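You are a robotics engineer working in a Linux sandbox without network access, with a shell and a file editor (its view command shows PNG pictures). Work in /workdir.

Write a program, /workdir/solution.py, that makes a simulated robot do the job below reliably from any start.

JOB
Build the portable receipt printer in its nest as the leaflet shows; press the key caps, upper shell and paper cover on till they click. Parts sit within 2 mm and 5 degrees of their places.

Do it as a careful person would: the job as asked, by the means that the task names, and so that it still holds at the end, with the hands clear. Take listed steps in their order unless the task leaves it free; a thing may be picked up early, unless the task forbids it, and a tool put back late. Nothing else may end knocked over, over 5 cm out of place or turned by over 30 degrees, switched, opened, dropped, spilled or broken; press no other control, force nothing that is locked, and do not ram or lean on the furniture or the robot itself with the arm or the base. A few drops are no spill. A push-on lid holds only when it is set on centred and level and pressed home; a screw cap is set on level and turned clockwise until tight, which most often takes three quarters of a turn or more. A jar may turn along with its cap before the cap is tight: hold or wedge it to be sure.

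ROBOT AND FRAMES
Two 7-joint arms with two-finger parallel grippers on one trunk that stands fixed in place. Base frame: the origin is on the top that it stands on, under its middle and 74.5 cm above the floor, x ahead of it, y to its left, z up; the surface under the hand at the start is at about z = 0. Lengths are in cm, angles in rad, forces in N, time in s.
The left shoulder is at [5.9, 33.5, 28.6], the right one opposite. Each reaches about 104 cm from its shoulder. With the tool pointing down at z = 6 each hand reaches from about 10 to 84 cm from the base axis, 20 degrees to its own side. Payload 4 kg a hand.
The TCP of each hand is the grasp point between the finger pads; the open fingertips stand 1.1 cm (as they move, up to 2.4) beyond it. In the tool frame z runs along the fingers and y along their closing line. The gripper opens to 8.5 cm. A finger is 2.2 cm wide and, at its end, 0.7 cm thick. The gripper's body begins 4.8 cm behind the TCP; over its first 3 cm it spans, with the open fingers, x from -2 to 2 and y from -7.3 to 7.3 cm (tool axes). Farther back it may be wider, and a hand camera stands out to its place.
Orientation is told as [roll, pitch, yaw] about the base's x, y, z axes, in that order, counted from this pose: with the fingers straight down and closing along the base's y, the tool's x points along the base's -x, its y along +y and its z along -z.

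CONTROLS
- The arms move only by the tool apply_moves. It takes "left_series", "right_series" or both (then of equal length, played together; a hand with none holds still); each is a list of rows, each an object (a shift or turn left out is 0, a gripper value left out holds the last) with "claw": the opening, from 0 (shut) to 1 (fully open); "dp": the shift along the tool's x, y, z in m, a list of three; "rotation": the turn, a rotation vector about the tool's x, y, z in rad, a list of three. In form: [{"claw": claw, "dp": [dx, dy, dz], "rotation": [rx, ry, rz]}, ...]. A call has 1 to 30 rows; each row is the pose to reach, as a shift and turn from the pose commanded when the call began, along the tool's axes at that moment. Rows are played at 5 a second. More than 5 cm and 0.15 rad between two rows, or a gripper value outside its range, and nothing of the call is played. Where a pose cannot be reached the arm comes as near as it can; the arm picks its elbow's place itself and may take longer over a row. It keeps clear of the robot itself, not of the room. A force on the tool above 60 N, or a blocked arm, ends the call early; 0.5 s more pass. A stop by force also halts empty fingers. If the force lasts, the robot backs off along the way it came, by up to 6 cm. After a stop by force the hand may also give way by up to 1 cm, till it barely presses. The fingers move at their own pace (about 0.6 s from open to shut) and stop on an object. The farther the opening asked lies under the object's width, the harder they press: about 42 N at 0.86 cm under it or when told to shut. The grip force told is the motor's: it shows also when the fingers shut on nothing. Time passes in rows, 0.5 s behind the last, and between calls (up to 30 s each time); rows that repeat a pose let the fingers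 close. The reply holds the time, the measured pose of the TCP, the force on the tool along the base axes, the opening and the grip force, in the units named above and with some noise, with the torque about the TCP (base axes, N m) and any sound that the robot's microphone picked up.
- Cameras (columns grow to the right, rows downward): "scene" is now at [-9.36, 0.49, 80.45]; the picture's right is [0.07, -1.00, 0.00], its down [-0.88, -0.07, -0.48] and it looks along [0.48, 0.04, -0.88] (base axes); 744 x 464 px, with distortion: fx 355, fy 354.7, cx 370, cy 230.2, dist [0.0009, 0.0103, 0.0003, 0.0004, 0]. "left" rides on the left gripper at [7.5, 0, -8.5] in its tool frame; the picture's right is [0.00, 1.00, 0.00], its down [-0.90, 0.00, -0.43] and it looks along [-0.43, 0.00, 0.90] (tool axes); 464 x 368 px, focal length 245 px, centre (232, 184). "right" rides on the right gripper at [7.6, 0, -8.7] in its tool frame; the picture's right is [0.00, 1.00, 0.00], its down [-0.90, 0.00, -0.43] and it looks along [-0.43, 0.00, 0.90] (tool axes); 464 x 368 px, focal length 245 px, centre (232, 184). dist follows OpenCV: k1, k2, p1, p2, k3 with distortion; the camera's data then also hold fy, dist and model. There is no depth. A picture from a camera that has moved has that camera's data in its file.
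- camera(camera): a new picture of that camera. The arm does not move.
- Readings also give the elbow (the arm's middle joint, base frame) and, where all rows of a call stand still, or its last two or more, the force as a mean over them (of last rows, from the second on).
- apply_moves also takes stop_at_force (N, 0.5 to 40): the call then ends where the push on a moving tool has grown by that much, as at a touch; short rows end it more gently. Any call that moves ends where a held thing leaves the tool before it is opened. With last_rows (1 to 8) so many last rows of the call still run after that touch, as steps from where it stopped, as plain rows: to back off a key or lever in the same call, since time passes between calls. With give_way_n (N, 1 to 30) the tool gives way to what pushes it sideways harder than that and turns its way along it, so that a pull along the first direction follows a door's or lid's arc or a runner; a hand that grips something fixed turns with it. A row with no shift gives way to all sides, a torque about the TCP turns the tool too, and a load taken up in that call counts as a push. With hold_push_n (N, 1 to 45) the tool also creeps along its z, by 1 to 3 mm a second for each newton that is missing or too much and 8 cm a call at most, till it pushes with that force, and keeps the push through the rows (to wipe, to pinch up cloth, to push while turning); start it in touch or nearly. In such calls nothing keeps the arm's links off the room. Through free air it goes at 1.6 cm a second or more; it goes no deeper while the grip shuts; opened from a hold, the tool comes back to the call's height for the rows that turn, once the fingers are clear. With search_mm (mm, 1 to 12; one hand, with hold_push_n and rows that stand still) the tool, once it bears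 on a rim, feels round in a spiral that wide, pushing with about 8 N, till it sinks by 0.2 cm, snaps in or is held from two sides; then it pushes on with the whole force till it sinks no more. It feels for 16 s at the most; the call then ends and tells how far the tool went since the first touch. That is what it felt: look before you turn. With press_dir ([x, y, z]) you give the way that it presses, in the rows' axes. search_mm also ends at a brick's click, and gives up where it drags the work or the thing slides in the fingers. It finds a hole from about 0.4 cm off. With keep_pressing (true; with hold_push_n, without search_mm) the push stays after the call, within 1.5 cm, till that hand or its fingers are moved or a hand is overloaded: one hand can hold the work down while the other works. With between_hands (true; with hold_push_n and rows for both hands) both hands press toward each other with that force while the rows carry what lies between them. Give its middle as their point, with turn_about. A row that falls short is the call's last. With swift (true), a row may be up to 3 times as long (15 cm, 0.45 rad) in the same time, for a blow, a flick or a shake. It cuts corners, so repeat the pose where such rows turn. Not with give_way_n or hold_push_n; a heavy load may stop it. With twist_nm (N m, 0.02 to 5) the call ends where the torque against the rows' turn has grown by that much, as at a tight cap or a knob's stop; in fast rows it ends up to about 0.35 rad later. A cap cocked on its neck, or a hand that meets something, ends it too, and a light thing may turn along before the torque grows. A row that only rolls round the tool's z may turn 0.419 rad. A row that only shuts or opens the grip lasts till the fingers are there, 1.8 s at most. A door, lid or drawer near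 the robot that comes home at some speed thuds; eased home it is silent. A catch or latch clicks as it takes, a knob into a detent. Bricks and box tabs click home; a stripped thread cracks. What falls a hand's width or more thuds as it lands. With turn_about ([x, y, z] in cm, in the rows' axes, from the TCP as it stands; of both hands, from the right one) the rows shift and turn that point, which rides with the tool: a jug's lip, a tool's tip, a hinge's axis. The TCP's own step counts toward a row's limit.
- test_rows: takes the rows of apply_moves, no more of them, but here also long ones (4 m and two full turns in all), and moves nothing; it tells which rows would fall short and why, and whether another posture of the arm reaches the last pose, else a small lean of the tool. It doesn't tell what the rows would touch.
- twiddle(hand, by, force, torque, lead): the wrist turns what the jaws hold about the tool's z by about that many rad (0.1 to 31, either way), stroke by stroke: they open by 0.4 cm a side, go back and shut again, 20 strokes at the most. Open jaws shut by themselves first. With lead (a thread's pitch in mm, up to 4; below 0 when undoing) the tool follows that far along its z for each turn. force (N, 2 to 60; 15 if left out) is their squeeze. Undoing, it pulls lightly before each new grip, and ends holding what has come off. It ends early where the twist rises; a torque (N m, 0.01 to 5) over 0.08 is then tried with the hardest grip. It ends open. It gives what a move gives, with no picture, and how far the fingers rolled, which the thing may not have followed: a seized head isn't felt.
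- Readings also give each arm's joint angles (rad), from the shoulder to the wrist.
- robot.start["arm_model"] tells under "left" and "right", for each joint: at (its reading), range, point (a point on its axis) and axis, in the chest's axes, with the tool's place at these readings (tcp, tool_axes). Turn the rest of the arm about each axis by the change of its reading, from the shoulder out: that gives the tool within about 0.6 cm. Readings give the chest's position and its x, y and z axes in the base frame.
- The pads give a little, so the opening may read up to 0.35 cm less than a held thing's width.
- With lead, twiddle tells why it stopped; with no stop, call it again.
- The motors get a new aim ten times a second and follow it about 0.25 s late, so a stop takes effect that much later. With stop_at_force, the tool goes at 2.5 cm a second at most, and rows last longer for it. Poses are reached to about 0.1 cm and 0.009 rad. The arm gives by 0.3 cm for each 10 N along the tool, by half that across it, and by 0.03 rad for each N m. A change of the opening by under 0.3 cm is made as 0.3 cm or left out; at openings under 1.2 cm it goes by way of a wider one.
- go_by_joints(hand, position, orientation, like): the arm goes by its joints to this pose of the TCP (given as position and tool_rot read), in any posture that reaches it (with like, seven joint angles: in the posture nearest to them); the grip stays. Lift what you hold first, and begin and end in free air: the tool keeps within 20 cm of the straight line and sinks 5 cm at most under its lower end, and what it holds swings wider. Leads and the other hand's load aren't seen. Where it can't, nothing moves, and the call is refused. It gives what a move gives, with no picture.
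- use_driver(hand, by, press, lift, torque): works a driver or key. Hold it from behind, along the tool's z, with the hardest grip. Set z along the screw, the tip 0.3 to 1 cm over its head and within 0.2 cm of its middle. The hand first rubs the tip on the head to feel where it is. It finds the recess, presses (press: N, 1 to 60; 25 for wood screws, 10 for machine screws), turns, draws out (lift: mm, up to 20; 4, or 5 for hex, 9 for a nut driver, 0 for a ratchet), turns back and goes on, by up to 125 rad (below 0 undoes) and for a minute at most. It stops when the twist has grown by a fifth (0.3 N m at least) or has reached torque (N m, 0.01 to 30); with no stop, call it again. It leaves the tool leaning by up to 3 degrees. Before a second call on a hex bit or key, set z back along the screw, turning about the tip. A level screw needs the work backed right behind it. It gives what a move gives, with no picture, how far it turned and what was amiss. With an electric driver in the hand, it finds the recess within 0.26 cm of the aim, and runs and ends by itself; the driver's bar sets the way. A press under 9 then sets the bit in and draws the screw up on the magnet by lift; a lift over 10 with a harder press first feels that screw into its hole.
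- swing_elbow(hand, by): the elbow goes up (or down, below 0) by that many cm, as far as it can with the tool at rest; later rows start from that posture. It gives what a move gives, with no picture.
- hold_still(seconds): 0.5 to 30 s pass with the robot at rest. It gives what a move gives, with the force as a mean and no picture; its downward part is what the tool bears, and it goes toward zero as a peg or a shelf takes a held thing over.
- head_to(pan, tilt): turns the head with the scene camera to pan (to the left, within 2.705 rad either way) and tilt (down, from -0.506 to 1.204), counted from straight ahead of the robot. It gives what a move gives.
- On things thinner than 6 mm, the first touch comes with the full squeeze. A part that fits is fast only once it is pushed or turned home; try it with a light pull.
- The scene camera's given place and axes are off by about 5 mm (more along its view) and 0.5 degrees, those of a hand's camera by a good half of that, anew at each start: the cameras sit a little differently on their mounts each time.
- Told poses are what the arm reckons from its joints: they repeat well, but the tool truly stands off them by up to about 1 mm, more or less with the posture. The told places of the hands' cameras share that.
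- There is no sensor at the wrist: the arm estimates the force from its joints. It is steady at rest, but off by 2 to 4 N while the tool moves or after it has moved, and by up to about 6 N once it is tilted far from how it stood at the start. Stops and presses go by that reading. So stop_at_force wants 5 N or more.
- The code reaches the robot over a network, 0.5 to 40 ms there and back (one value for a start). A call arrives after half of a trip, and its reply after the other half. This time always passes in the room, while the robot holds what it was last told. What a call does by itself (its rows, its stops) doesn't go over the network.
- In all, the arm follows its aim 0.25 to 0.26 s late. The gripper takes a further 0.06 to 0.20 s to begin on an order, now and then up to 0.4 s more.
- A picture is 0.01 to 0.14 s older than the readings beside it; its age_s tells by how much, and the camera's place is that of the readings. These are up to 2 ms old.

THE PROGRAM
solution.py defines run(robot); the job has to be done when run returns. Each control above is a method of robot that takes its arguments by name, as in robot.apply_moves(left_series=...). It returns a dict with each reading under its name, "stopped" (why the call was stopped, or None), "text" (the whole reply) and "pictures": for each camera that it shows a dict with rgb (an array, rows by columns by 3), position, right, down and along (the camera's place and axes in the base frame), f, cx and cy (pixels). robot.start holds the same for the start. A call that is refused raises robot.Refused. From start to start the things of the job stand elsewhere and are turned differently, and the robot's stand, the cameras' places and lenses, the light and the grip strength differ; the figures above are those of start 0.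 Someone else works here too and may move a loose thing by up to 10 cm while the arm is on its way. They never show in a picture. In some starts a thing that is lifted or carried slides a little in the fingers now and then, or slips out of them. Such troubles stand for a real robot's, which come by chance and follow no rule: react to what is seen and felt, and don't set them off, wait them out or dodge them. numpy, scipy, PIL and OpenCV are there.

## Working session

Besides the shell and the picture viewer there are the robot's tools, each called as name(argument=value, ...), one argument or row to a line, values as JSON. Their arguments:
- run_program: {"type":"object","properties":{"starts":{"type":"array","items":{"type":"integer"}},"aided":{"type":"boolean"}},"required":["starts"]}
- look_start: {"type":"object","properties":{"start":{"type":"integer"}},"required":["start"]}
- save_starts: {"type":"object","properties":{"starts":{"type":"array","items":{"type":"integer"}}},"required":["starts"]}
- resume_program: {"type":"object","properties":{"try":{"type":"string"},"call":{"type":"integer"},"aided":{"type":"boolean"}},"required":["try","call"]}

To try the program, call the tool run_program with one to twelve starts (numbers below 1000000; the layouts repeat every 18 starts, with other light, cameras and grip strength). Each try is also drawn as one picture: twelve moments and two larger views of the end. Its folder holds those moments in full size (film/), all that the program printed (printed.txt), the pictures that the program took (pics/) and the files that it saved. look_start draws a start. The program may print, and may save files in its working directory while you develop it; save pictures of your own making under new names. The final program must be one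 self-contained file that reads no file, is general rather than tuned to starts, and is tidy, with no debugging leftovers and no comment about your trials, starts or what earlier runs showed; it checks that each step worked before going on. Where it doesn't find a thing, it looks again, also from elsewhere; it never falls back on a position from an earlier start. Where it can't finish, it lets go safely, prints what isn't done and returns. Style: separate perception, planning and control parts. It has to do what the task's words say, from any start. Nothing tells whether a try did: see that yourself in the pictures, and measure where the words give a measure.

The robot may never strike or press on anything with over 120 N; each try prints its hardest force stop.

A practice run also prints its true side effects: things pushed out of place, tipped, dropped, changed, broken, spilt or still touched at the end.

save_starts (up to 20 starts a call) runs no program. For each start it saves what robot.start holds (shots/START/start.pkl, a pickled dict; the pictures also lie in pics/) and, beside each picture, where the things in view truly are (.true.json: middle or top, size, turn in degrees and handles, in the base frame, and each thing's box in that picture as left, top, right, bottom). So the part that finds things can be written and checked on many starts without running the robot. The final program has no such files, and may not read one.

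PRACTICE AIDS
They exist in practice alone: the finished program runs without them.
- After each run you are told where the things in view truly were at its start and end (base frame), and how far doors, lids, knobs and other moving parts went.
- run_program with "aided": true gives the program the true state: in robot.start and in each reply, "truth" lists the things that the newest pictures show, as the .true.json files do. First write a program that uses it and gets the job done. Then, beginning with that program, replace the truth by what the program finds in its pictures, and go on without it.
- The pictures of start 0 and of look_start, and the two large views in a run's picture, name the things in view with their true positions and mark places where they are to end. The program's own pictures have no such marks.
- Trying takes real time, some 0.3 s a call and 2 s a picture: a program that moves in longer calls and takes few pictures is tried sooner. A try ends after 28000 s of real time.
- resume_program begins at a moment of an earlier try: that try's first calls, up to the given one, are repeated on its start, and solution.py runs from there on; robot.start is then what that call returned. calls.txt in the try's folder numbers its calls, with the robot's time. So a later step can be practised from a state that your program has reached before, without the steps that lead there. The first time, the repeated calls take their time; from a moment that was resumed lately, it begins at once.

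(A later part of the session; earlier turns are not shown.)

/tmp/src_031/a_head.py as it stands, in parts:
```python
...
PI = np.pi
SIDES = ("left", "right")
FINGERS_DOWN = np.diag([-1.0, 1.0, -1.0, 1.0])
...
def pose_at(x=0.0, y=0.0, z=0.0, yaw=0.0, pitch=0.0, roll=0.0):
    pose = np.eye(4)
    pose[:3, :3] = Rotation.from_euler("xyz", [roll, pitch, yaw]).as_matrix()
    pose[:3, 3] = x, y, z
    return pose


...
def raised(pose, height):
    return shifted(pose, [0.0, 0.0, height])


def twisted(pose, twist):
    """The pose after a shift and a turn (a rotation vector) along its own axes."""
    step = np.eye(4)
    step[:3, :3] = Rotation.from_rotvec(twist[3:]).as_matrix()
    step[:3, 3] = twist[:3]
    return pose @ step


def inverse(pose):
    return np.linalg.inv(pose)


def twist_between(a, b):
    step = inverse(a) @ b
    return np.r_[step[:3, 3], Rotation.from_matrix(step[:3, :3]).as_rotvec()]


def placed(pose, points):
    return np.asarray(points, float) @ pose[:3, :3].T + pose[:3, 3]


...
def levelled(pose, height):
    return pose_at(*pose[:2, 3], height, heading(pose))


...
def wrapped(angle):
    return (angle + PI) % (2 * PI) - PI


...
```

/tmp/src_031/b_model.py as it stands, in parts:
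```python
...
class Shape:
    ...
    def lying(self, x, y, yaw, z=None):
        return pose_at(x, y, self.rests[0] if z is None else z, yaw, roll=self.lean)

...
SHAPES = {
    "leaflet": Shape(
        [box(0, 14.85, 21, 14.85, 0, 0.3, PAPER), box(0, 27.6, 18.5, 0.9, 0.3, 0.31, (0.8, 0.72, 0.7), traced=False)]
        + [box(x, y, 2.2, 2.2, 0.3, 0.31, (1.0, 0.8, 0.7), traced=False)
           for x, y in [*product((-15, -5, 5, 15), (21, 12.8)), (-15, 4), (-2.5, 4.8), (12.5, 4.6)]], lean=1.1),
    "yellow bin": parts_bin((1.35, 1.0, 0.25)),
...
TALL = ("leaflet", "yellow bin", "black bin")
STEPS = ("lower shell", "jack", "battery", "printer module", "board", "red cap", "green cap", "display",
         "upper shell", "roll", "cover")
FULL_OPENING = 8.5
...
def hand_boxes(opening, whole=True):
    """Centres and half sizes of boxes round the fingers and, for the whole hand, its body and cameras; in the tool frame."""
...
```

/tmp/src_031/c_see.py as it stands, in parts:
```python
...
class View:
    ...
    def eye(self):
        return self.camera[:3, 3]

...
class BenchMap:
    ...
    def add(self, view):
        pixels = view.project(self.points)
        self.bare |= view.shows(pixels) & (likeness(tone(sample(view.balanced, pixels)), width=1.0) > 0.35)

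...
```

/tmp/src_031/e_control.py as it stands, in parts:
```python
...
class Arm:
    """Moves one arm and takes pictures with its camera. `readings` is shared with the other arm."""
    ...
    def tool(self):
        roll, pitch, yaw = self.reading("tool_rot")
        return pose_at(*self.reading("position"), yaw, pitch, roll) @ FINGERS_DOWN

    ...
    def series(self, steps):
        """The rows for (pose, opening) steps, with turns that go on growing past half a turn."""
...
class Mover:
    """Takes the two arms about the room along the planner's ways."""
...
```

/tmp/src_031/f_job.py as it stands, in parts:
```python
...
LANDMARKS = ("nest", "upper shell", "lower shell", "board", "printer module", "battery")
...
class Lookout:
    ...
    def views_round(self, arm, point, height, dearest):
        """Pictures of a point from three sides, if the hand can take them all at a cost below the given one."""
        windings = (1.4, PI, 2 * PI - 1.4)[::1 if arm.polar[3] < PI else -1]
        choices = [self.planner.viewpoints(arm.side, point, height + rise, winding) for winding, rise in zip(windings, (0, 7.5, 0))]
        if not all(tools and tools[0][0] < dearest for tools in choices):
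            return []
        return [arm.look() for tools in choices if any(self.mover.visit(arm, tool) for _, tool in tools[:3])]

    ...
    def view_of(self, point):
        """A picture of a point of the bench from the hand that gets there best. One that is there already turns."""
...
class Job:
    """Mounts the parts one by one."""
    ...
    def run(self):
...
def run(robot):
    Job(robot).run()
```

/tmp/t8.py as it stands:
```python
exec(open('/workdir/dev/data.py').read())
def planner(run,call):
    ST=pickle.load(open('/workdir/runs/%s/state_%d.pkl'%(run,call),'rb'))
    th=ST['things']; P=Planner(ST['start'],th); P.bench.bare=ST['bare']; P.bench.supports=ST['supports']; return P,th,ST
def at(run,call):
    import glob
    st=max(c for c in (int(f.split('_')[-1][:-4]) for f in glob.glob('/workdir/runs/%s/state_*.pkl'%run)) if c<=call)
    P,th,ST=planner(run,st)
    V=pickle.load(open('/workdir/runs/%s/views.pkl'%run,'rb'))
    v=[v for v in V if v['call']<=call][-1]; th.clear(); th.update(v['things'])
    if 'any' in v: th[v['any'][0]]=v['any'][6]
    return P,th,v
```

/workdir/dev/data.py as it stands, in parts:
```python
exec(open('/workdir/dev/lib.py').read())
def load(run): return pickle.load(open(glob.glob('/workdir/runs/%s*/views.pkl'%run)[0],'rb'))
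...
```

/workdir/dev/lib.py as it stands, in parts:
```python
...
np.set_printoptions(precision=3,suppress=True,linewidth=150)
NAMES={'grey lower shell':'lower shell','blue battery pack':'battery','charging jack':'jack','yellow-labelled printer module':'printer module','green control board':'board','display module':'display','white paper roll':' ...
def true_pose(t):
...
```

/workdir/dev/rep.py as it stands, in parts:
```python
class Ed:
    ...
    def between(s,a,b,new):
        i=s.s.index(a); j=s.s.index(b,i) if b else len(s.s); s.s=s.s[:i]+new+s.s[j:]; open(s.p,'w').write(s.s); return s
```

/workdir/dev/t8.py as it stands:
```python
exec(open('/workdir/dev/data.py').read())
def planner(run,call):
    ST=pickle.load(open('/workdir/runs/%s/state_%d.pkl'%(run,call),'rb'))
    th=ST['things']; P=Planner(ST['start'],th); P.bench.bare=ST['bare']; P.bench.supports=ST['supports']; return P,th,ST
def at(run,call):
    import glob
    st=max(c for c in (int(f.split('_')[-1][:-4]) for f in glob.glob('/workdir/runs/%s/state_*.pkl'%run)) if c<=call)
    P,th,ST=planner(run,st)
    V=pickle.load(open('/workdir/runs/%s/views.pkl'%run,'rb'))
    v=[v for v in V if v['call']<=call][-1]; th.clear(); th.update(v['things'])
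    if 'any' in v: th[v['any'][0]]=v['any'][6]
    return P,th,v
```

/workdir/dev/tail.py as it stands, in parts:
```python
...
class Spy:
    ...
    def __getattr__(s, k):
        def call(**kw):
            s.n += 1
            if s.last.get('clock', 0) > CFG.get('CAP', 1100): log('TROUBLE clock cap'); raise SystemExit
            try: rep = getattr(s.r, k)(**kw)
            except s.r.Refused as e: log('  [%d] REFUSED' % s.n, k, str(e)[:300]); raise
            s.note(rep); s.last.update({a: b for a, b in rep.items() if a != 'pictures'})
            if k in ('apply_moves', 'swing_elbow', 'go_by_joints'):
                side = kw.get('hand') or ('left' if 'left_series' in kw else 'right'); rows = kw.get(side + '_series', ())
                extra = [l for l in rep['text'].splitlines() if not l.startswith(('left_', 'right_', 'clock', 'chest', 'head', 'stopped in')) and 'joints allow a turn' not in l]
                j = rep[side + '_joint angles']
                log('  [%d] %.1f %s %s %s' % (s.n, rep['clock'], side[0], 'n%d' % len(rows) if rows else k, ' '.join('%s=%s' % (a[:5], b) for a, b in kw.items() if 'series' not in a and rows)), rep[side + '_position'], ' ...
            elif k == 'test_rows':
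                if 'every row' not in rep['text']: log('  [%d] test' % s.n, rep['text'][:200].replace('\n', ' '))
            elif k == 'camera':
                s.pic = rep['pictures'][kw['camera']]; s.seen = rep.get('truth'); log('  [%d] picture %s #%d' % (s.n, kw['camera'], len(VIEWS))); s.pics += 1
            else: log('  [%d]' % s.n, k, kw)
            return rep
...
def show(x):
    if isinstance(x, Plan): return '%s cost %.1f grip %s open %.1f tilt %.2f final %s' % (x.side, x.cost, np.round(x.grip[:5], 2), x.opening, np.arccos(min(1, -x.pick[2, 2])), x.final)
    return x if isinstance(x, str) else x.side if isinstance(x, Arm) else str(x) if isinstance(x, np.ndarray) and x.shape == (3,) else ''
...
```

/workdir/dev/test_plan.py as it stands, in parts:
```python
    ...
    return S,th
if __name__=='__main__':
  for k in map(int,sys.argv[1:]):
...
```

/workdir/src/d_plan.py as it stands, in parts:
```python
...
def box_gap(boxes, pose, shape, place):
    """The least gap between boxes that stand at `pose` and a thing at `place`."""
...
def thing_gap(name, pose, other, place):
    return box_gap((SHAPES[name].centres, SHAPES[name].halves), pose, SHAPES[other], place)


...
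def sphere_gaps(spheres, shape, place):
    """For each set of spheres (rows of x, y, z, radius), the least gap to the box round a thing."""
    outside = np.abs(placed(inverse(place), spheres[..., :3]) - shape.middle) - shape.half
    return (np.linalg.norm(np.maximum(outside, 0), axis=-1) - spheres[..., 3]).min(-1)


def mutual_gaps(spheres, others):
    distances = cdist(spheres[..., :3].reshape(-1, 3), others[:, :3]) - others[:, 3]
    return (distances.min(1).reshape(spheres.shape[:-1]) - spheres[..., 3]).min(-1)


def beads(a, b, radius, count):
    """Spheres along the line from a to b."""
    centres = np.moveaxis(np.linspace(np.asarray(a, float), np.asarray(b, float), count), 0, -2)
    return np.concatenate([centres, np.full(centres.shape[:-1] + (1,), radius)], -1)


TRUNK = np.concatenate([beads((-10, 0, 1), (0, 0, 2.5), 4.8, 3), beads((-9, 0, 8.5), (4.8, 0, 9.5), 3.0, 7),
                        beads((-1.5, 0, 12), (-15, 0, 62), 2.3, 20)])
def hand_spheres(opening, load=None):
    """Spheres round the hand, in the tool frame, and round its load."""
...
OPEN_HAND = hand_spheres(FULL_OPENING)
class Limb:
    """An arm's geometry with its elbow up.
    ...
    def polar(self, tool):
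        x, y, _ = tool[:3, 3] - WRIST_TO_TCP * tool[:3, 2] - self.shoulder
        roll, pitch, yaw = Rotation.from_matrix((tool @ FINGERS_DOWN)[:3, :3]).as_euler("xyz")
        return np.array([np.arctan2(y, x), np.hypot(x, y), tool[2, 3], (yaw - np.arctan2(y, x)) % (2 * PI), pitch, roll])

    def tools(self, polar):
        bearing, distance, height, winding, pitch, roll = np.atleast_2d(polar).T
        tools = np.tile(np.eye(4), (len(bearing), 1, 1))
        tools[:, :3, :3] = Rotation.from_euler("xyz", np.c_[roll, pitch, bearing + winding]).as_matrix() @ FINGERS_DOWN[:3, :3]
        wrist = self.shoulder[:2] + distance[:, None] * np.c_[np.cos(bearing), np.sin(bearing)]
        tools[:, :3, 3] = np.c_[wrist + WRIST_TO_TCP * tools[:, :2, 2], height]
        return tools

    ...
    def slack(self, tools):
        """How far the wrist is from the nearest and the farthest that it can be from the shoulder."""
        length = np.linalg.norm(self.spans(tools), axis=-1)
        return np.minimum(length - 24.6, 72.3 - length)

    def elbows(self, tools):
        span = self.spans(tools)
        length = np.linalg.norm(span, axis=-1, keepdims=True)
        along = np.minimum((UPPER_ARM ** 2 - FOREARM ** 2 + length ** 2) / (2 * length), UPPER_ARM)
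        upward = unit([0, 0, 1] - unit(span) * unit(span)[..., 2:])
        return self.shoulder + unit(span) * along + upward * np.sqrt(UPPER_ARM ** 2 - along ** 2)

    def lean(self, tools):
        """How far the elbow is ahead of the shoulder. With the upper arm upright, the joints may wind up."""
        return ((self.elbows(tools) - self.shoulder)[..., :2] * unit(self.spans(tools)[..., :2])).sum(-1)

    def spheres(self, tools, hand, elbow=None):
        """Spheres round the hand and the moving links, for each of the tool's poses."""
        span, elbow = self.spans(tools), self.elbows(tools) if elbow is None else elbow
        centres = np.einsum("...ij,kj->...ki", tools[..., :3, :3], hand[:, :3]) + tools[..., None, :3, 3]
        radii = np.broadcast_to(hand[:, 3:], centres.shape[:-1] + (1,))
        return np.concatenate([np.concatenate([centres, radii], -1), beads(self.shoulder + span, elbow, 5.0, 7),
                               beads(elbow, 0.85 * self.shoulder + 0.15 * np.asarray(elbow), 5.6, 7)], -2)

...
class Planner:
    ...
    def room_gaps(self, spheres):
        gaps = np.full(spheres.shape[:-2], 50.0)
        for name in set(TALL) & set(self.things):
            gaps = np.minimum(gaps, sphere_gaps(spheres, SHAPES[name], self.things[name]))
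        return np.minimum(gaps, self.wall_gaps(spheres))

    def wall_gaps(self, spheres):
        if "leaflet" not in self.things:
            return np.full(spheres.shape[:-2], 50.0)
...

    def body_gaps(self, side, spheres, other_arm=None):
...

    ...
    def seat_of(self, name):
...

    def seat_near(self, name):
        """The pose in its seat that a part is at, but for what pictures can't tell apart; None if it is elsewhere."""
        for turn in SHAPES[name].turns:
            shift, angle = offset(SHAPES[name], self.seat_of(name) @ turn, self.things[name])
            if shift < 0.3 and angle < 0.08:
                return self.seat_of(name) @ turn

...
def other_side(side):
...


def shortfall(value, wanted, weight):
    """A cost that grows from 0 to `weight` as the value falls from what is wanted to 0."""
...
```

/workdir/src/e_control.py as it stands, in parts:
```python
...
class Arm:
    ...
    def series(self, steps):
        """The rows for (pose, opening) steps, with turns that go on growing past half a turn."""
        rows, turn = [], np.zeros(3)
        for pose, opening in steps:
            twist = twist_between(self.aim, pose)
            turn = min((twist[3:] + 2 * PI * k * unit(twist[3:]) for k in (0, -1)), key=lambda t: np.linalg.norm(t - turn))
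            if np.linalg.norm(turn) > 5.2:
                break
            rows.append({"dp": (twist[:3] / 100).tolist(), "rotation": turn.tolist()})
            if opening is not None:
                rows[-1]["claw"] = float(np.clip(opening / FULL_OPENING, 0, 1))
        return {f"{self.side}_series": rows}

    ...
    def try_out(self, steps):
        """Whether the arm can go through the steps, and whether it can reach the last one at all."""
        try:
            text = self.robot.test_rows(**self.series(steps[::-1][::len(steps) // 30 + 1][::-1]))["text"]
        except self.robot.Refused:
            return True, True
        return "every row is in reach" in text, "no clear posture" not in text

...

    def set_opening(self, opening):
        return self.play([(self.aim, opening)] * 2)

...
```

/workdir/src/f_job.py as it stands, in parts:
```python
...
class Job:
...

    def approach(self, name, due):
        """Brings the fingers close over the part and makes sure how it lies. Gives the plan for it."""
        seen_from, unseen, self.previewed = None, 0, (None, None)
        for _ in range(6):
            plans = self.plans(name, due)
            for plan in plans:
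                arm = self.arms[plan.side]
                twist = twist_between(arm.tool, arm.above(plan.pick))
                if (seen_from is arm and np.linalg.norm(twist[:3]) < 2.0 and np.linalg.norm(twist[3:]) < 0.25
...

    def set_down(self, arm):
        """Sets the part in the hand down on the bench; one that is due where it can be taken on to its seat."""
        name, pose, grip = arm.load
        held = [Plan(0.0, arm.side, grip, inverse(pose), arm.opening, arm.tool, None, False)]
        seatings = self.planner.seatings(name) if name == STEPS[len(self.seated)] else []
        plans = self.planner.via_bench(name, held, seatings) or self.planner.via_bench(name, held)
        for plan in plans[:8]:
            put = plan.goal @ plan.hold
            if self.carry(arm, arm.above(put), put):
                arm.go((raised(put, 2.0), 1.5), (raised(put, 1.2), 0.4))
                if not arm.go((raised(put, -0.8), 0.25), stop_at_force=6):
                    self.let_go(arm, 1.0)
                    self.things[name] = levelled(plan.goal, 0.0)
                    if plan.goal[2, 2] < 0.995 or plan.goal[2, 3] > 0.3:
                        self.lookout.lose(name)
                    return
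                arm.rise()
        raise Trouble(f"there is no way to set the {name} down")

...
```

```bash
mkdir -p /workdir/dev && cd /workdir && cat > dev/kin.py <<'EOF'
"""Kinematic dry run of the job on made-up layouts: python3 dev/kin.py FROM TO [v]"""
exec(open('/workdir/dev/lib.py').read())
import traceback
np.set_printoptions(precision=1,suppress=True,linewidth=200)
L=pickle.load(open('/workdir/dev/layouts.pkl','rb'))
def make(seed):
    R=np.random.default_rng(seed); S=dict(L[0][0])
    feet=np.array([[-10,0,0,6.5],[-5,0,0,6.5],[0,0,0,6.0],[5.9,33.5,0,6],[5.9,-33.5,0,6]])
    th={'nest':pose_at(),'leaflet':SHAPES['leaflet'].lying(R.uniform(-6,3),R.uniform(19.5,22.5),0),'yellow bin':pose_at(-52,34),'black bin':pose_at(51,34)}
    weird=seed%2
    while True:
        if weird:
            yaw=R.choice([45,135,45,135,0,180,-90,-45,-135]); d,b=R.uniform(22,36),R.uniform(-1.1,1.1)
            N=inverse(pose_at(d*np.cos(b),d*np.sin(b),0,-np.radians(yaw)))
        else: N=pose_at(R.choice([-9,-4,1,1,1,6,11]),R.choice([-32,-32,-32,-27,-22]),0,PI/2); yaw=90
        f=np.c_[placed(N,feet[:,:3]),feet[:,3]]
        if f[:,1].max()<33 and f[:,1].min()>-48 and all(sphere_gaps(f[None],SHAPES[n],p)[0]>0 for n,p in th.items()): break
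    th['cradle']=pose_at(27,0)
    if sphere_gaps(f[None],SHAPES['cradle'],th['cradle'])[0]<0: del th['cradle']
    for n in sorted(STEPS,key=lambda n:-SHAPES[n].radius):
        while True:
            o=L[R.integers(18)][1]
            if n not in o: continue
            p=SHAPES[n].lying(*(o[n][:2,3]+R.uniform(-6,6,2)),R.uniform(-PI,PI),1.4 if n=='board' else 0)
            if p[1,3]>-30 and p[1,3]+SHAPES[n].radius<(30 if abs(p[0,3])>26 else 19) and sphere_gaps(f[None],SHAPES[n],p)[0]>0.5 and all(thing_gap(n,levelled(p,0),m,levelled(q,0) if m!='leaflet' else q)>1.5 for m,q in th.items()): break
        th[n]=p
    th['board rest']=raised(th['board'],-1.4)
    return S,{n:inverse(N)@p for n,p in th.items()},N,yaw
class Fake:
    class Refused(Exception): pass
    def __init__(s,S):
        s.limbs={k:Limb(S,k) for k in SIDES}; s.tool={}; s.w={}; s.open={k:8.5 for k in SIDES}; s.width={k:0 for k in SIDES}; s.stop=False; s.job=None; s.rows=0; s.hits={}; s.drop=None
        for k in SIDES:
            s.tool[k]=pose_at(*S[k+'_position'])@FINGERS_DOWN; s.w[k]=s.limbs[k].polar(s.tool[k])[3]
            s.w[k]=PI-(1 if k=='left' else -1)*S[k+'_joint angles'][6]
        cam=dict(right=[1,0,0],down=[0,1,0],along=[0,0,1],position=[0,0,0])
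        s.start={**S,**s.reply(),'pictures':{k:cam for k in SIDES}}
    def reply(s,stopped=None,text=''):
        r=dict(stopped=stopped,text=text)
        for k in SIDES:
            t=s.tool[k]; r[k+'_position']=t[:3,3].tolist(); r[k+'_tool_rot']=Rotation.from_matrix((t@FINGERS_DOWN)[:3,:3]).as_euler('xyz').tolist()
            r[k+'_opening']=s.open[k]; r[k+'_elbow']=s.limbs[k].elbows(t).tolist(); r[k+'_joint angles']=[0,0,0,0,0,0,(1 if k=='left' else -1)*(PI-s.w[k])]
        return r
    def test_rows(s,**k): return dict(text='every row is in reach')
    def swing_elbow(s,**k): return s.reply()
    def apply_moves(s,stop_at_force=None,hold_push_n=None,press_dir=None,search_mm=None,**series):
        (key,rows),=series.items(); k=key[:-7]; base=last=s.tool[k]; J=s.job; arm=J.arms[k]
        for i,r in enumerate(rows):
            t=twisted(base,np.r_[np.array(r['dp'])*100,r['rotation']]); d=twist_between(last,t); last=t
            if np.linalg.norm(d[:3])>5 or np.linalg.norm(d[3:])>0.15: raise s.Refused('long row')
            s.tool[k]=t; w=s.limbs[k].polar(t)[3]; s.w[k]+=wrapped(w-s.w[k]); s.rows+=1
            if 'claw' in r: s.open[k]=max(r['claw']*8.5,s.width[k])
            if s.limbs[k].slack(t)<-0.5: s.note('reach',s.limbs[k].slack(t))
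            if not 0.1<s.w[k]<2*PI-0.1: s.note('winding',-1)
            if not stop_at_force and not hold_push_n:
                for n,p in J.things.items():
                    if n=='board rest' or np.linalg.norm(p[:2,3]-t[:2,3])>20+SHAPES[n].radius or t[2,3]>15 and n not in TALL: continue
                    g=box_gap(hand_boxes(s.open[k]),t,SHAPES[n],p)
                    if g<-0.25: s.note('hand/'+n,g)
                    if arm.load and t[2,3]>arm.floor-0.5:
                        g=thing_gap(arm.load.name,t@arm.load.pose,n,p)
                        if g<-0.1: s.note('load/'+n,g)
                sp=s.limbs[k].spheres(t,hand_spheres(s.open[k])); o=other_side(k)
                g=J.planner.body_gaps(k,sp,s.limbs[o].spheres(s.tool[o],hand_spheres(s.open[o])))
                if g<-0.8: s.note('body',g)
                g=J.planner.wall_gaps(sp)
                if g<0: s.note('wall',g)
            if arm.load and s.drop and not stop_at_force and not hold_push_n and s.drop(arm,t):
                s.width[k]=0; s.open[k]=0.0; return s.reply('the held thing left the tool')
        if stop_at_force and s.stop: s.tool[k]=raised(t,0.8); return s.reply('force')
        return s.reply(text='heard: snap' if hold_push_n else '')
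    def note(s,what,g):
        key=(s.job.step,s.job.phase,what); s.hits[key]=min(s.hits.get(key,0),round(float(g),1))
Arm.look=lambda s:'view'
class Eyes(Lookout):
    def survey(s):
        s.things.update(s.truth); s.sure|=set(s.truth)
        s.bench.supports+=list(placed(s.things['nest'],[(-30,20,0),(30,20,0)]))+[p[:3,3] for n,p in s.things.items() if n not in TALL]
        for arm in s.mover.arms.values():
            if not any(len(s.views_round(arm,s.things[n][:3,3],9.5,4))==3 for n in LANDMARKS): s.notes.append('uncalibrated '+arm.side)
        for n in STEPS:
            if not s.view_of(s.things[n][:3,3]): s.notes.append('no view of '+n)
    def find(s,n): s.sure.add(n); s.fallen.discard(n); s.things[n]=s.landed.pop(n,s.things[n]); s.view_of(s.things[n][:3,3]); return True
    def spot(s,*a): return 1.0
    def refresh(s,*a): pass
    def has_moved(s,*a): return False
    def in_hand(s,arm): return arm.load
    def measure_host(s,*a): pass
    def confirm(s,arm,n,turn): s.things[n]=s.planner.seat_of(n)@turn; return True
class Dry(Job):
    step=phase=''
    def take(s,n,plan):
        s.phase='take'; s.fake.width[plan.side]=plan.grip.width; s.takes+=1
        if VERBOSE: print('  take',n,plan.side,'%.1f'%plan.cost,plan.final,s.things[n][:3,3],'tilt %.2f'%np.arccos(min(1,-plan.pick[2,2])))
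        Job.take(s,n,plan)
    def let_go(s,arm,spare): s.phase='let_go'; s.fake.width[arm.side]=0; Job.let_go(s,arm,spare)
    def set_down(s,arm):
        s.phase='set_down'; s.fake.stop=True
        try: Job.set_down(s,arm)
        finally: s.fake.stop=False
    def approach(s,*a): s.phase='approach'; return Job.approach(s,*a)
    def insert(s,*a): s.phase='insert'; return Job.insert(s,*a)
    def press_home(s,*a): s.phase='press'; return Job.press_home(s,*a)
    def free_hands(s):
        s.troubles.append(str(sys.exc_info()[1])); VERBOSE and print('  TROUBLE',s.troubles[-1]); Job.free_hands(s)
    def mount(s,n): s.step=n; Job.mount(s,n)
def dry(seed):
    S,th,N,yaw=make(seed); F=Fake(S); J=Dry(F); F.job=J; J.fake=F; J.takes=0; J.troubles=[]
    E=J.lookout; E.__class__=Eyes; E.truth=th; E.notes=[]; E.landed={}
    p=placed(N,J.planner.bench.points); J.planner.bench.bare[:]=(p[...,1]>-42)&(p[...,1]<38)&(np.abs(p[...,0])<70)
    R=np.random.default_rng(seed+10**6)
    def drop(arm,t):
        if R.random()>0.008 or t[2,3]<arm.floor-0.5: return False
        n=arm.load.name
        for _ in range(40):
            q=pose_at(*((t@arm.load.pose)[:2,3]+R.normal(size=2)*2),0,R.uniform(-PI,PI))
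            body=np.concatenate([TRUNK,*(l.column for l in J.planner.limbs.values())])
            if all(thing_gap(n,q,m,r)>0.1 for m,r in J.things.items()) and sphere_gaps(body[None],SHAPES[n],q)[0]>0: E.landed[n]=q; return True
        return False
    if seed%4>1: F.drop=drop
    return J,F,E,th,yaw
VERBOSE=len(sys.argv)>3
if __name__=='__main__':
  for seed in range(int(sys.argv[1]),int(sys.argv[2])):
    J,F,E,th,yaw=dry(seed); t0=time.time()
    try: J.run()
    except Exception: traceback.print_exc()
    tr=[t for t in J.troubles if 'slipped' not in t]
    print(seed,'OK ' if len(J.seated)==11 else 'FAIL %s %s'%(STEPS[len(J.seated)],J.things.get(STEPS[len(J.seated)],np.eye(4))[:2,3]),'yaw',yaw,'nest',th['nest'][:2,3],'takes',J.takes,'rows',F.rows,'%.0fs'%(time.time()-t0),E.notes or '',{t:tr.count(t) for t in tr} or '',F.hits or '',flush=True)
EOF
export OMP_NUM_THREADS=1 OPENBLAS_NUM_THREADS=1; (timeout 500 python3 dev/kin.py 0 8 > /tmp/k0.txt 2>&1 &) ; timeout 500 python3 dev/kin.py 8 16 > /tmp/k1.txt 2>&1; sleep 20; cat /tmp/k0.txt /tmp/k1.txt | cut -c1-400
```

```text
0 OK  yaw 90 nest [32.  1.] takes 11 rows 1303 13s   {('board', 'let_go', 'hand/lower shell'): -0.3, ('upper shell', 'press', 'hand/printer module'): -0.3, ('upper shell', 'press', 'hand/display'): -0.3, ('upper shell', 'press', 'hand/upper shell'): -0.3}
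1 OK  yaw 45 nest [ 32.3 -14.2] takes 11 rows 1276 9s   {('board', 'let_go', 'hand/lower shell'): -0.3, ('upper shell', 'press', 'hand/printer module'): -0.3, ('upper shell', 'press', 'hand/display'): -0.4, ('upper shell', 'press', 'hand/upper shell'): -0.3}
2 OK  yaw 90 nest [22.  1.] takes 13 rows 1331 18s   {('upper shell', 'press', 'hand/printer module'): -0.3, ('upper shell', 'press', 'hand/display'): -0.3, ('upper shell', 'press', 'hand/upper shell'): -0.3}
3 OK  yaw 135 nest [27.5  1. ] takes 15 rows 1484 60s   {('upper shell', 'press', 'hand/printer module'): -0.3, ('upper shell', 'press', 'hand/display'): -0.3, ('upper shell', 'press', 'hand/upper shell'): -0.3, ('cover', 'let_go', 'hand/upper shell'): -0.3}
4 OK  yaw 90 nest [22. 11.] takes 15 rows 1529 51s   {('board', 'let_go', 'hand/lower shell'): -0.3, ('upper shell', 'press', 'hand/printer module'): -0.3, ('upper shell', 'press', 'hand/display'): -0.3, ('upper shell', 'press', 'hand/upper shell'): -0.3}
5 OK  yaw 45 nest [ 26.  -17.2] takes 14 rows 1547 39s   {('board', 'let_go', 'hand/lower shell'): -0.3, ('upper shell', 'press', 'hand/printer module'): -0.3, ('upper shell', 'press', 'hand/display'): -0.4, ('upper shell', 'press', 'hand/upper shell'): -0.3}
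6 OK  yaw 90 nest [32. 11.] takes 12 rows 1313 14s   {('board', 'let_go', 'hand/lower shell'): -0.3, ('upper shell', 'press', 'hand/printer module'): -0.3, ('upper shell', 'press', 'hand/display'): -0.3, ('upper shell', 'press', 'hand/upper shell'): -0.3}
7 OK  yaw 180 nest [29.1 -2.2] takes 14 rows 1701 34s   {('board', 'let_go', 'hand/lower shell'): -0.3, ('upper shell', 'press', 'hand/printer module'): -0.3, ('upper shell', 'press', 'hand/display'): -0.4, ('upper shell', 'press', 'hand/upper shell'): -0.3}
8 OK  yaw 90 nest [32. -4.] takes 11 rows 1315 12s   {('board', 'let_go', 'hand/lower shell'): -0.3, ('upper shell', 'press', 'hand/printer module'): -0.3, ('upper shell', 'press', 'hand/display'): -0.4, ('upper shell', 'press', 'hand/upper shell'): -0.3}
9 OK  yaw 135 nest [29.2 15.1] takes 14 rows 1390 35s   {('', '', 'wall'): -4.3, ('', '', 'hand/leaflet'): -1.5, ('board', 'let_go', 'hand/lower shell'): -0.3, ('upper shell', 'press', 'hand/printer module'): -0.3, ('upper shell', 'press', 'hand/display'): -0.3, ('upper shell', 'press', 'hand/upper shell'): -0.3}
10 OK  yaw 90 nest [22.  6.] takes 15 rows 1730 42s   {('board', 'let_go', 'hand/lower shell'): -0.3, ('upper shell', 'press', 'hand/printer module'): -0.3, ('upper shell', 'press', 'hand/display'): -0.4, ('upper shell', 'press', 'hand/upper shell'): -0.3}
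11 OK  yaw 135 nest [27.2  0.7] takes 13 rows 1557 47s   {('board', 'let_go', 'hand/lower shell'): -0.3, ('upper shell', 'press', 'hand/printer module'): -0.3, ('upper shell', 'press', 'hand/display'): -0.4, ('upper shell', 'press', 'hand/upper shell'): -0.3}
12 OK  yaw 90 nest [32. -9.] takes 11 rows 1164 15s   {('board', 'let_go', 'hand/lower shell'): -0.3, ('upper shell', 'press', 'hand/printer module'): -0.3, ('upper shell', 'press', 'hand/display'): -0.4, ('upper shell', 'press', 'hand/upper shell'): -0.3}
```

```bash
cd /workdir && pkill -f kin.py; python3 - <<'EOF'
s=open('dev/kin.py').read()
s=s.replace("        key=(s.job.step,s.job.phase,what);","        if s.job.phase in ('press','let_go') and what.startswith('hand/') and g>-0.45: return\n        key=(s.job.step,s.job.phase,what);")
s=s.replace("    def __init__(s,S):\n        s.limbs","    def __init__(s,S):\n        s.limbs")
s=s.replace("if f[:,1].max()<33 and","if f[:,1].max()<33 and placed(N,[S['left_position'],S['right_position']])[:,1].max()<27 and")
open('dev/kin.py','w').write(s)
EOF
export OMP_NUM_THREADS=1 OPENBLAS_NUM_THREADS=1; nohup python3 dev/kin.py 100 160 > /tmp/k0.txt 2>&1 &
export OMP_NUM_THREADS=1 OPENBLAS_NUM_THREADS=1; python3 dev/kin.py 200 260 > /tmp/k1.txt 2>&1; echo done
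```

```text
Still running in the background as job /tmp/bash_jobs.1000/9e87c8c7e15c (pid 12238).
```

```bash
cat /tmp/k0.txt /tmp/k1.txt | grep -c OK; cat /tmp/k0.txt /tmp/k1.txt | grep -v "^[0-9]* OK .*s *$" | cut -c1-420
```

```text
7
Stopped: there is no way to set the printer module down. Not mounted: printer module, board, red cap, green cap, display, upper shell, roll, cover.
205 FAIL printer module [ 5.3 44.3] yaw 45 nest [21.4  5.9] takes 4 rows 635 717s ['no view of printer module'] {'no hand can get at the printer module': 2, 'there is no way to set the printer module down': 1} 
```

```bash
cut -c1-200 /tmp/k0.txt /tmp/k1.txt; ps aux | grep kin.py | head -5
```

```text
100 OK  yaw 90 nest [32. -9.] takes 12 rows 1323 13s   
200 OK  yaw 90 nest [32.  1.] takes 11 rows 1156 9s   
201 OK  yaw 0 nest [28.8  3.8] takes 12 rows 1385 43s   
202 OK  yaw 90 nest [22. -4.] takes 16 rows 1694 36s   
203 OK  yaw -135 nest [23.2 -9.9] takes 12 rows 1462 25s   
204 OK  yaw 90 nest [27. -4.] takes 11 rows 1511 10s   
Stopped: there is no way to set the printer module down. Not mounted: printer module, board, red cap, green cap, display, upper shell, roll, cover.
205 FAIL printer module [ 5.3 44.3] yaw 45 nest [21.4  5.9] takes 4 rows 635 717s ['no view of printer module'] {'no hand can get at the printer module': 2, 'there is no way to set the printer module 
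206 OK  yaw 90 nest [22. -4.] takes 14 rows 1379 37s   
agent    12583  0.0  0.0   4320  2700 ?        S    16:56   0:00 grep kin.py
```

```bash
cd /workdir && pkill -f kin.py; export OMP_NUM_THREADS=1 OPENBLAS_NUM_THREADS=1; (timeout -s INT 100 python3 dev/kin.py 101 102 v 2>&1 | tail -40 | cut -c1-160 | grep -v "^    " > /tmp/k0.txt &); timeout -s INT 100 python3 dev/kin.py 205 206 v 2>&1 | tail -50 | cut -c1-160 | grep -v "^    "; sleep 2; echo; cat /tmp/k0.txt
```

```text
  File "/workdir/dev/kin.py", line 81, in <genexpr>
  File "/workdir/src/f_job.py", line 90, in views_round
  File "/workdir/src/f_job.py", line 90, in <genexpr>
  File "/workdir/src/e_control.py", line 192, in visit
  File "/workdir/src/e_control.py", line 184, in make_room
  File "/workdir/src/e_control.py", line 187, in park
  File "/workdir/src/e_control.py", line 187, in <genexpr>
  File "/workdir/src/e_control.py", line 166, in travel
  File "/workdir/src/d_plan.py", line 484, in ways
  File "/workdir/src/d_plan.py", line 484, in <genexpr>
  File "/workdir/src/d_plan.py", line 468, in grow
  File "/workdir/src/d_plan.py", line 463, in headway
  File "/workdir/src/d_plan.py", line 459, in clear
  File "/workdir/src/d_plan.py", line 450, in margins
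  File "/workdir/src/d_plan.py", line 181, in room_gaps
  File "/workdir/src/d_plan.py", line 47, in sphere_gaps
KeyboardInterrupt

  File "/workdir/src/e_control.py", line 187, in park
  File "/workdir/src/e_control.py", line 187, in <genexpr>
  File "/workdir/src/e_control.py", line 166, in travel
  File "/workdir/src/d_plan.py", line 484, in ways
  File "/workdir/src/d_plan.py", line 484, in <genexpr>
  File "/workdir/src/d_plan.py", line 468, in grow
  File "/workdir/src/d_plan.py", line 463, in headway
  File "/workdir/src/d_plan.py", line 459, in clear
  File "/workdir/src/d_plan.py", line 450, in margins
  File "/workdir/src/d_plan.py", line 181, in room_gaps
  File "/workdir/src/d_plan.py", line 47, in sphere_gaps
  File "/workdir/src/a_head.py", line 56, in inverse
KeyboardInterrupt
```

```bash
cd /workdir && cat > /tmp/a5.py <<'EOF'
import sys
seed=int(sys.argv[1]); most=int(sys.argv[2]); sys.argv=['x','0','0','v']
exec(open('/workdir/dev/kin.py').read())
np.set_printoptions(precision=2)
J,F,E,th,yaw=dry(seed)
print('yaw',yaw,{n:p[:2,3].round() for n,p in th.items()})
_t=Mover.travel; fails=[0]
def travel(s,arm,goal,opening=None,then=()):
    t=time.time(); a=arm.polar; r=_t(s,arm,goal,opening,then)
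    if not r and time.time()-t>0.3:
        o=s.arms[other_side(arm.side)]; P=s.planner
        def m(tool):
            sp=arm.limb.spheres(tool,hand_spheres(arm.opening,arm.load)); return np.array([arm.limb.slack(tool),arm.limb.lean(tool),P.body_gaps(arm.side,sp),mutual_gaps(sp,o.spheres),P.room_gaps(sp)])
        print('FAIL',J.step,sys._getframe(1).f_code.co_name,arm.side,a,arm.tool[:3,3],m(arm.tool),'->',arm.limb.polar(goal),goal[:3,3],m(goal),'other',o.polar[:3],'%.1fs'%(time.time()-t),flush=True); fails[0]+=1
        if fails[0]>=most: sys.exit()
    return r
Mover.travel=travel
J.run()
EOF
export OMP_NUM_THREADS=1 OPENBLAS_NUM_THREADS=1; for s in 101 205 207; do timeout 100 python3 /tmp/a5.py $s 4 2>&1 | cut -c1-420; done
```

```text
yaw 45 {'nest': array([14., 17.]), 'leaflet': array([31., 30.]), 'yellow bin': array([ 2., 78.]), 'black bin': array([75.,  5.]), 'cradle': array([34., -2.]), 'upper shell': array([32., 10.]), 'lower shell': array([-4., 18.]), 'board': array([ 9., 49.]), 'printer module': array([-18.,  38.]), 'cover': array([49.,  4.]), 'battery': array([-8., 41.]), 'roll': array([40.,  0.]), 'display': array([18.,  1.]), 'jack': arr
FAIL  <genexpr> left [-0.72 34.37  9.5   4.91  0.    0.  ] [31.85 10.38  9.5 ] [11.78 17.28 20.45 26.6  10.24] -> [ 2.1  32.   13.    4.91  0.    0.  ] [-10.18  60.63  13.  ] [10.93 12.53 19.3  56.13 13.3 ] other [ 0.19 43.05 30.35] 6.7s
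FAIL  <genexpr> left [-0.72 34.37  9.5   4.91  0.    0.  ] [31.85 10.38  9.5 ] [11.78 17.28 20.45 26.6  10.24] -> [ 2.1  40.   24.    4.91  0.    0.  ] [-14.22  67.53  24.  ] [23.34 11.78 26.14 56.03 18.23] other [ 0.19 43.05 30.35] 6.5s
FAIL  <genexpr> left [-0.72 34.37  9.5   4.91  0.    0.  ] [31.85 10.38  9.5 ] [11.78 17.28 20.45 26.6  10.24] -> [ 1.8  40.   24.    4.91  0.    0.  ] [-3.11 71.96 24.  ] [23.34 11.78 26.14 56.2   8.22] other [ 0.19 43.05 30.35] 4.7s
FAIL  <genexpr> left [-0.72 34.37  9.5   4.91  0.    0.  ] [31.85 10.38  9.5 ] [11.78 17.28 20.45 26.6  10.24] -> [ 2.1  25.   10.5   4.91  0.    0.  ] [-6.64 54.58 10.5 ] [ 3.55 10.34 12.33 55.84 14.26] other [ 0.19 43.05 30.35] 2.3s
yaw 45 {'nest': array([21.,  6.]), 'leaflet': array([37., 19.]), 'yellow bin': array([ 9., 67.]), 'black bin': array([82., -6.]), 'cradle': array([ 41., -13.]), 'upper shell': array([ 21., -12.]), 'lower shell': array([12., 19.]), 'board': array([24., 22.]), 'printer module': array([ 5., 44.]), 'cover': array([ 34., -28.]), 'battery': array([-10.,  11.]), 'roll': array([ 48., -20.]), 'display': array([39., -5.]), 'ja
FAIL  <genexpr> left [-1.05 31.21  9.5   4.72  0.    0.  ] [21.42  5.88  9.5 ] [ 8.81 15.41 12.16 27.21 16.58] -> [ 2.1  40.   24.    4.72  0.    0.  ] [-14.22  67.53  24.  ] [23.34 11.78 26.02 56.03 15.73] other [ 0.19 43.05 30.35] 2.6s
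FAIL  <genexpr> left [-1.05 31.21  9.5   4.72  0.    0.  ] [21.42  5.88  9.5 ] [ 8.81 15.41 12.16 27.21 16.58] -> [ 2.1  32.   13.    4.72  0.    0.  ] [-10.18  60.63  13.  ] [10.93 12.53 19.17 56.13 10.77] other [ 0.19 43.05 30.35] 3.6s
FAIL  <genexpr> left [-1.05 31.21  9.5   4.72  0.    0.  ] [21.42  5.88  9.5 ] [ 8.81 15.41 12.16 27.21 16.58] -> [ 2.1  25.   10.5   4.72  0.    0.  ] [-6.64 54.58 10.5 ] [ 3.55 10.34 12.2  55.84 10.46] other [ 0.19 43.05 30.35] 4.8s
FAIL  <genexpr> left [-1.05 31.21  9.5   4.72  0.    0.  ] [21.42  5.88  9.5 ] [ 8.81 15.41 12.16 27.21 16.58] -> [ 2.4  32.   13.    4.72  0.    0.  ] [-17.62  54.62  13.  ] [10.93 12.53 19.17 55.8  19.58] other [ 0.19 43.05 30.35] 5.6s
yaw 45 {'nest': array([28.,  5.]), 'leaflet': array([41., 23.]), 'yellow bin': array([16., 66.]), 'black bin': array([88., -7.]), 'cradle': array([ 47., -14.]), 'upper shell': array([44.,  1.]), 'lower shell': array([13., 16.]), 'board': array([21., 31.]), 'printer module': array([18., 47.]), 'cover': array([ 49., -24.]), 'battery': array([-4., 21.]), 'roll': array([ 36., -21.]), 'display': array([61., -0.]), 'jack':
FAIL  <genexpr> left [-0.89 35.5   9.5   5.08  0.    0.  ] [28.34  5.44  9.5 ] [12.85 17.94 15.1  23.32 17.29] -> [ 1.8  40.   24.    5.08  0.    0.  ] [-3.11 71.96 24.  ] [23.34 11.78 26.44 56.2  10.11] other [ 0.19 43.05 30.35] 5.7s
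FAIL  <genexpr> left [-0.89 35.5   9.5   5.08  0.    0.  ] [28.34  5.44  9.5 ] [12.85 17.94 15.1  23.32 17.29] -> [ 2.1  32.   13.    5.08  0.    0.  ] [-10.18  60.63  13.  ] [10.93 12.53 18.76 56.13 14.58] other [ 0.19 43.05 30.35] 6.2s
FAIL  <genexpr> left [-0.89 35.5   9.5   5.08  0.    0.  ] [28.34  5.44  9.5 ] [12.85 17.94 15.1  23.32 17.29] -> [ 2.1  40.   24.    5.08  0.    0.  ] [-14.22  67.53  24.  ] [23.34 11.78 26.44 56.03 20.84] other [ 0.19 43.05 30.35] 6.3s
FAIL  <genexpr> left [-0.89 35.5   9.5   5.08  0.    0.  ] [28.34  5.44  9.5 ] [12.85 17.94 15.1  23.32 17.29] -> [ 2.1  25.   10.5   5.08  0.    0.  ] [-6.64 54.58 10.5 ] [ 3.55 10.34 12.08 55.84 15.47] other [ 0.19 43.05 30.35] 6.3s
```

```bash
cd /workdir && python3 - <<'EOF'
exec(open('/workdir/dev/rep.py').read())
E=Ed('d_plan.py')
E('''POLAR_SCALE = np.array(''','''DRAWN_IN = (21.5, 12.5)                 # the distance and height at which the hand gets through narrow places
STANCES = ((32, 13), (25, 10.5), (40, 24))      # those of an idle hand
POLAR_SCALE = np.array(''')
E('''        points[1::4, [1, 2, 4, 5]] = 21.5, max(floor, 12.5), 0, 0     # drawn in, the hand can pass the trunk
''','''        points[1::4, 1:3], points[1::4, 4:] = np.maximum(DRAWN_IN, [0, floor]), 0
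''')
E('''        self.column = np.concatenate([beads(self.shoulder * [1, 1, 0], self.shoulder, 4.8, 9), [[*self.shoulder, 6.0]]])
''','''        self.column = np.concatenate([beads(self.shoulder * [1, 1, 0], self.shoulder, 4.8, 9), [[*self.shoulder, 6.0]]])
        self.sector = (-2.9, 2.9)       # the bearings between which it can swing
''')
E('''        if slack < 0 or abs(bearing) > 2.9:''','''        if slack < 0 or not limb.sector[0] < bearing < limb.sector[1]:''')
E('''    def strain(self, side, tool, opening=FULL_OPENING):''','''    def fence(self, side, bearing):
        """Finds how far an arm can swing from a bearing till the wall or the leaflet bars its way."""
        limb, bearings = self.limbs[side], np.linspace(-2.9, 2.9, 59)
        polar = [(b, *stance, winding, 0, 0) for b, stance, winding in product(bearings, (DRAWN_IN, *STANCES, (38, 33)), range(1, 6))]
        gaps = self.room_gaps(limb.spheres(limb.tools(polar), hand_spheres(5.0))).reshape(len(bearings), -1)
        barred = bearings[gaps.max(1) < 2.0]
        limb.sector = barred[barred < bearing].max(initial=-2.9), barred[barred > bearing].min(initial=2.9)

    def strain(self, side, tool, opening=FULL_OPENING):''')
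E.between('''        limb, bearings, stances = self.limbs[side]''','''def polar_distance''','''        limb = self.limbs[side]
        polar = np.array([(bearing, *stance, np.clip(now[3], 1.0, 2 * PI - 1.0), 0, 0)
                          for bearing, stance in product(np.arange(limb.sector[0] + 0.2, limb.sector[1] - 0.1, 0.3), STANCES)])
        spheres = limb.spheres(limb.tools(polar), OPEN_HAND)
        gaps = np.minimum(self.room_gaps(spheres) - 2, self.body_gaps(side, spheres))
        costs = (shortfall(mutual_gaps(spheres, busy), 16, 20) + shortfall(gaps, 8, 8) + 0.7 * np.abs(polar[:, 0] - now[0])
                 + 3 * (polar[:, 0] * np.sign(limb.shoulder[1]) < -0.7))
        return [polar[k] for k in np.argsort(costs) if gaps[k] > 2]


''')
EOF
cat > /tmp/a6.py <<'EOF'
exec(open('/workdir/dev/t8.py').read())
for run in sorted(glob.glob('/workdir/runs/03[12]_*')):
    r=run.split('/')[-1]; c=min(int(f.split('_')[-1][:-4]) for f in glob.glob(run+'/state_*.pkl'))
    P,th,ST=planner(r,c); S=pickle.load(open('/workdir/shots/%d/start.pkl'%(int(r.split('start')[1])%18),'rb'))
    out=[]
    for s in SIDES:
        b=P.limbs[s].polar(pose_at(*S[s+'_position'])@FINGERS_DOWN)[0]; P.fence(s,b); out.append((round(b,2),np.round(P.limbs[s].sector,1).tolist()))
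    if out[0][1]!=[-2.9,2.9] or out[1][1]!=[-2.9,2.9]: print(r,out)
EOF
python3 /tmp/a6.py
```

```text
031_start203 [(np.float64(0.35), [-2.4, 2.5]), (np.float64(0.87), [-2.9, 2.9])]
031_start205 [(np.float64(0.03), [-2.9, 2.9]), (np.float64(0.56), [0.3, 2.9])]
032_start223 [(np.float64(0.04), [-2.9, 2.9]), (np.float64(0.56), [0.3, 2.9])]
032_start241 [(np.float64(0.03), [-2.9, 2.9]), (np.float64(0.56), [0.3, 2.9])]
```

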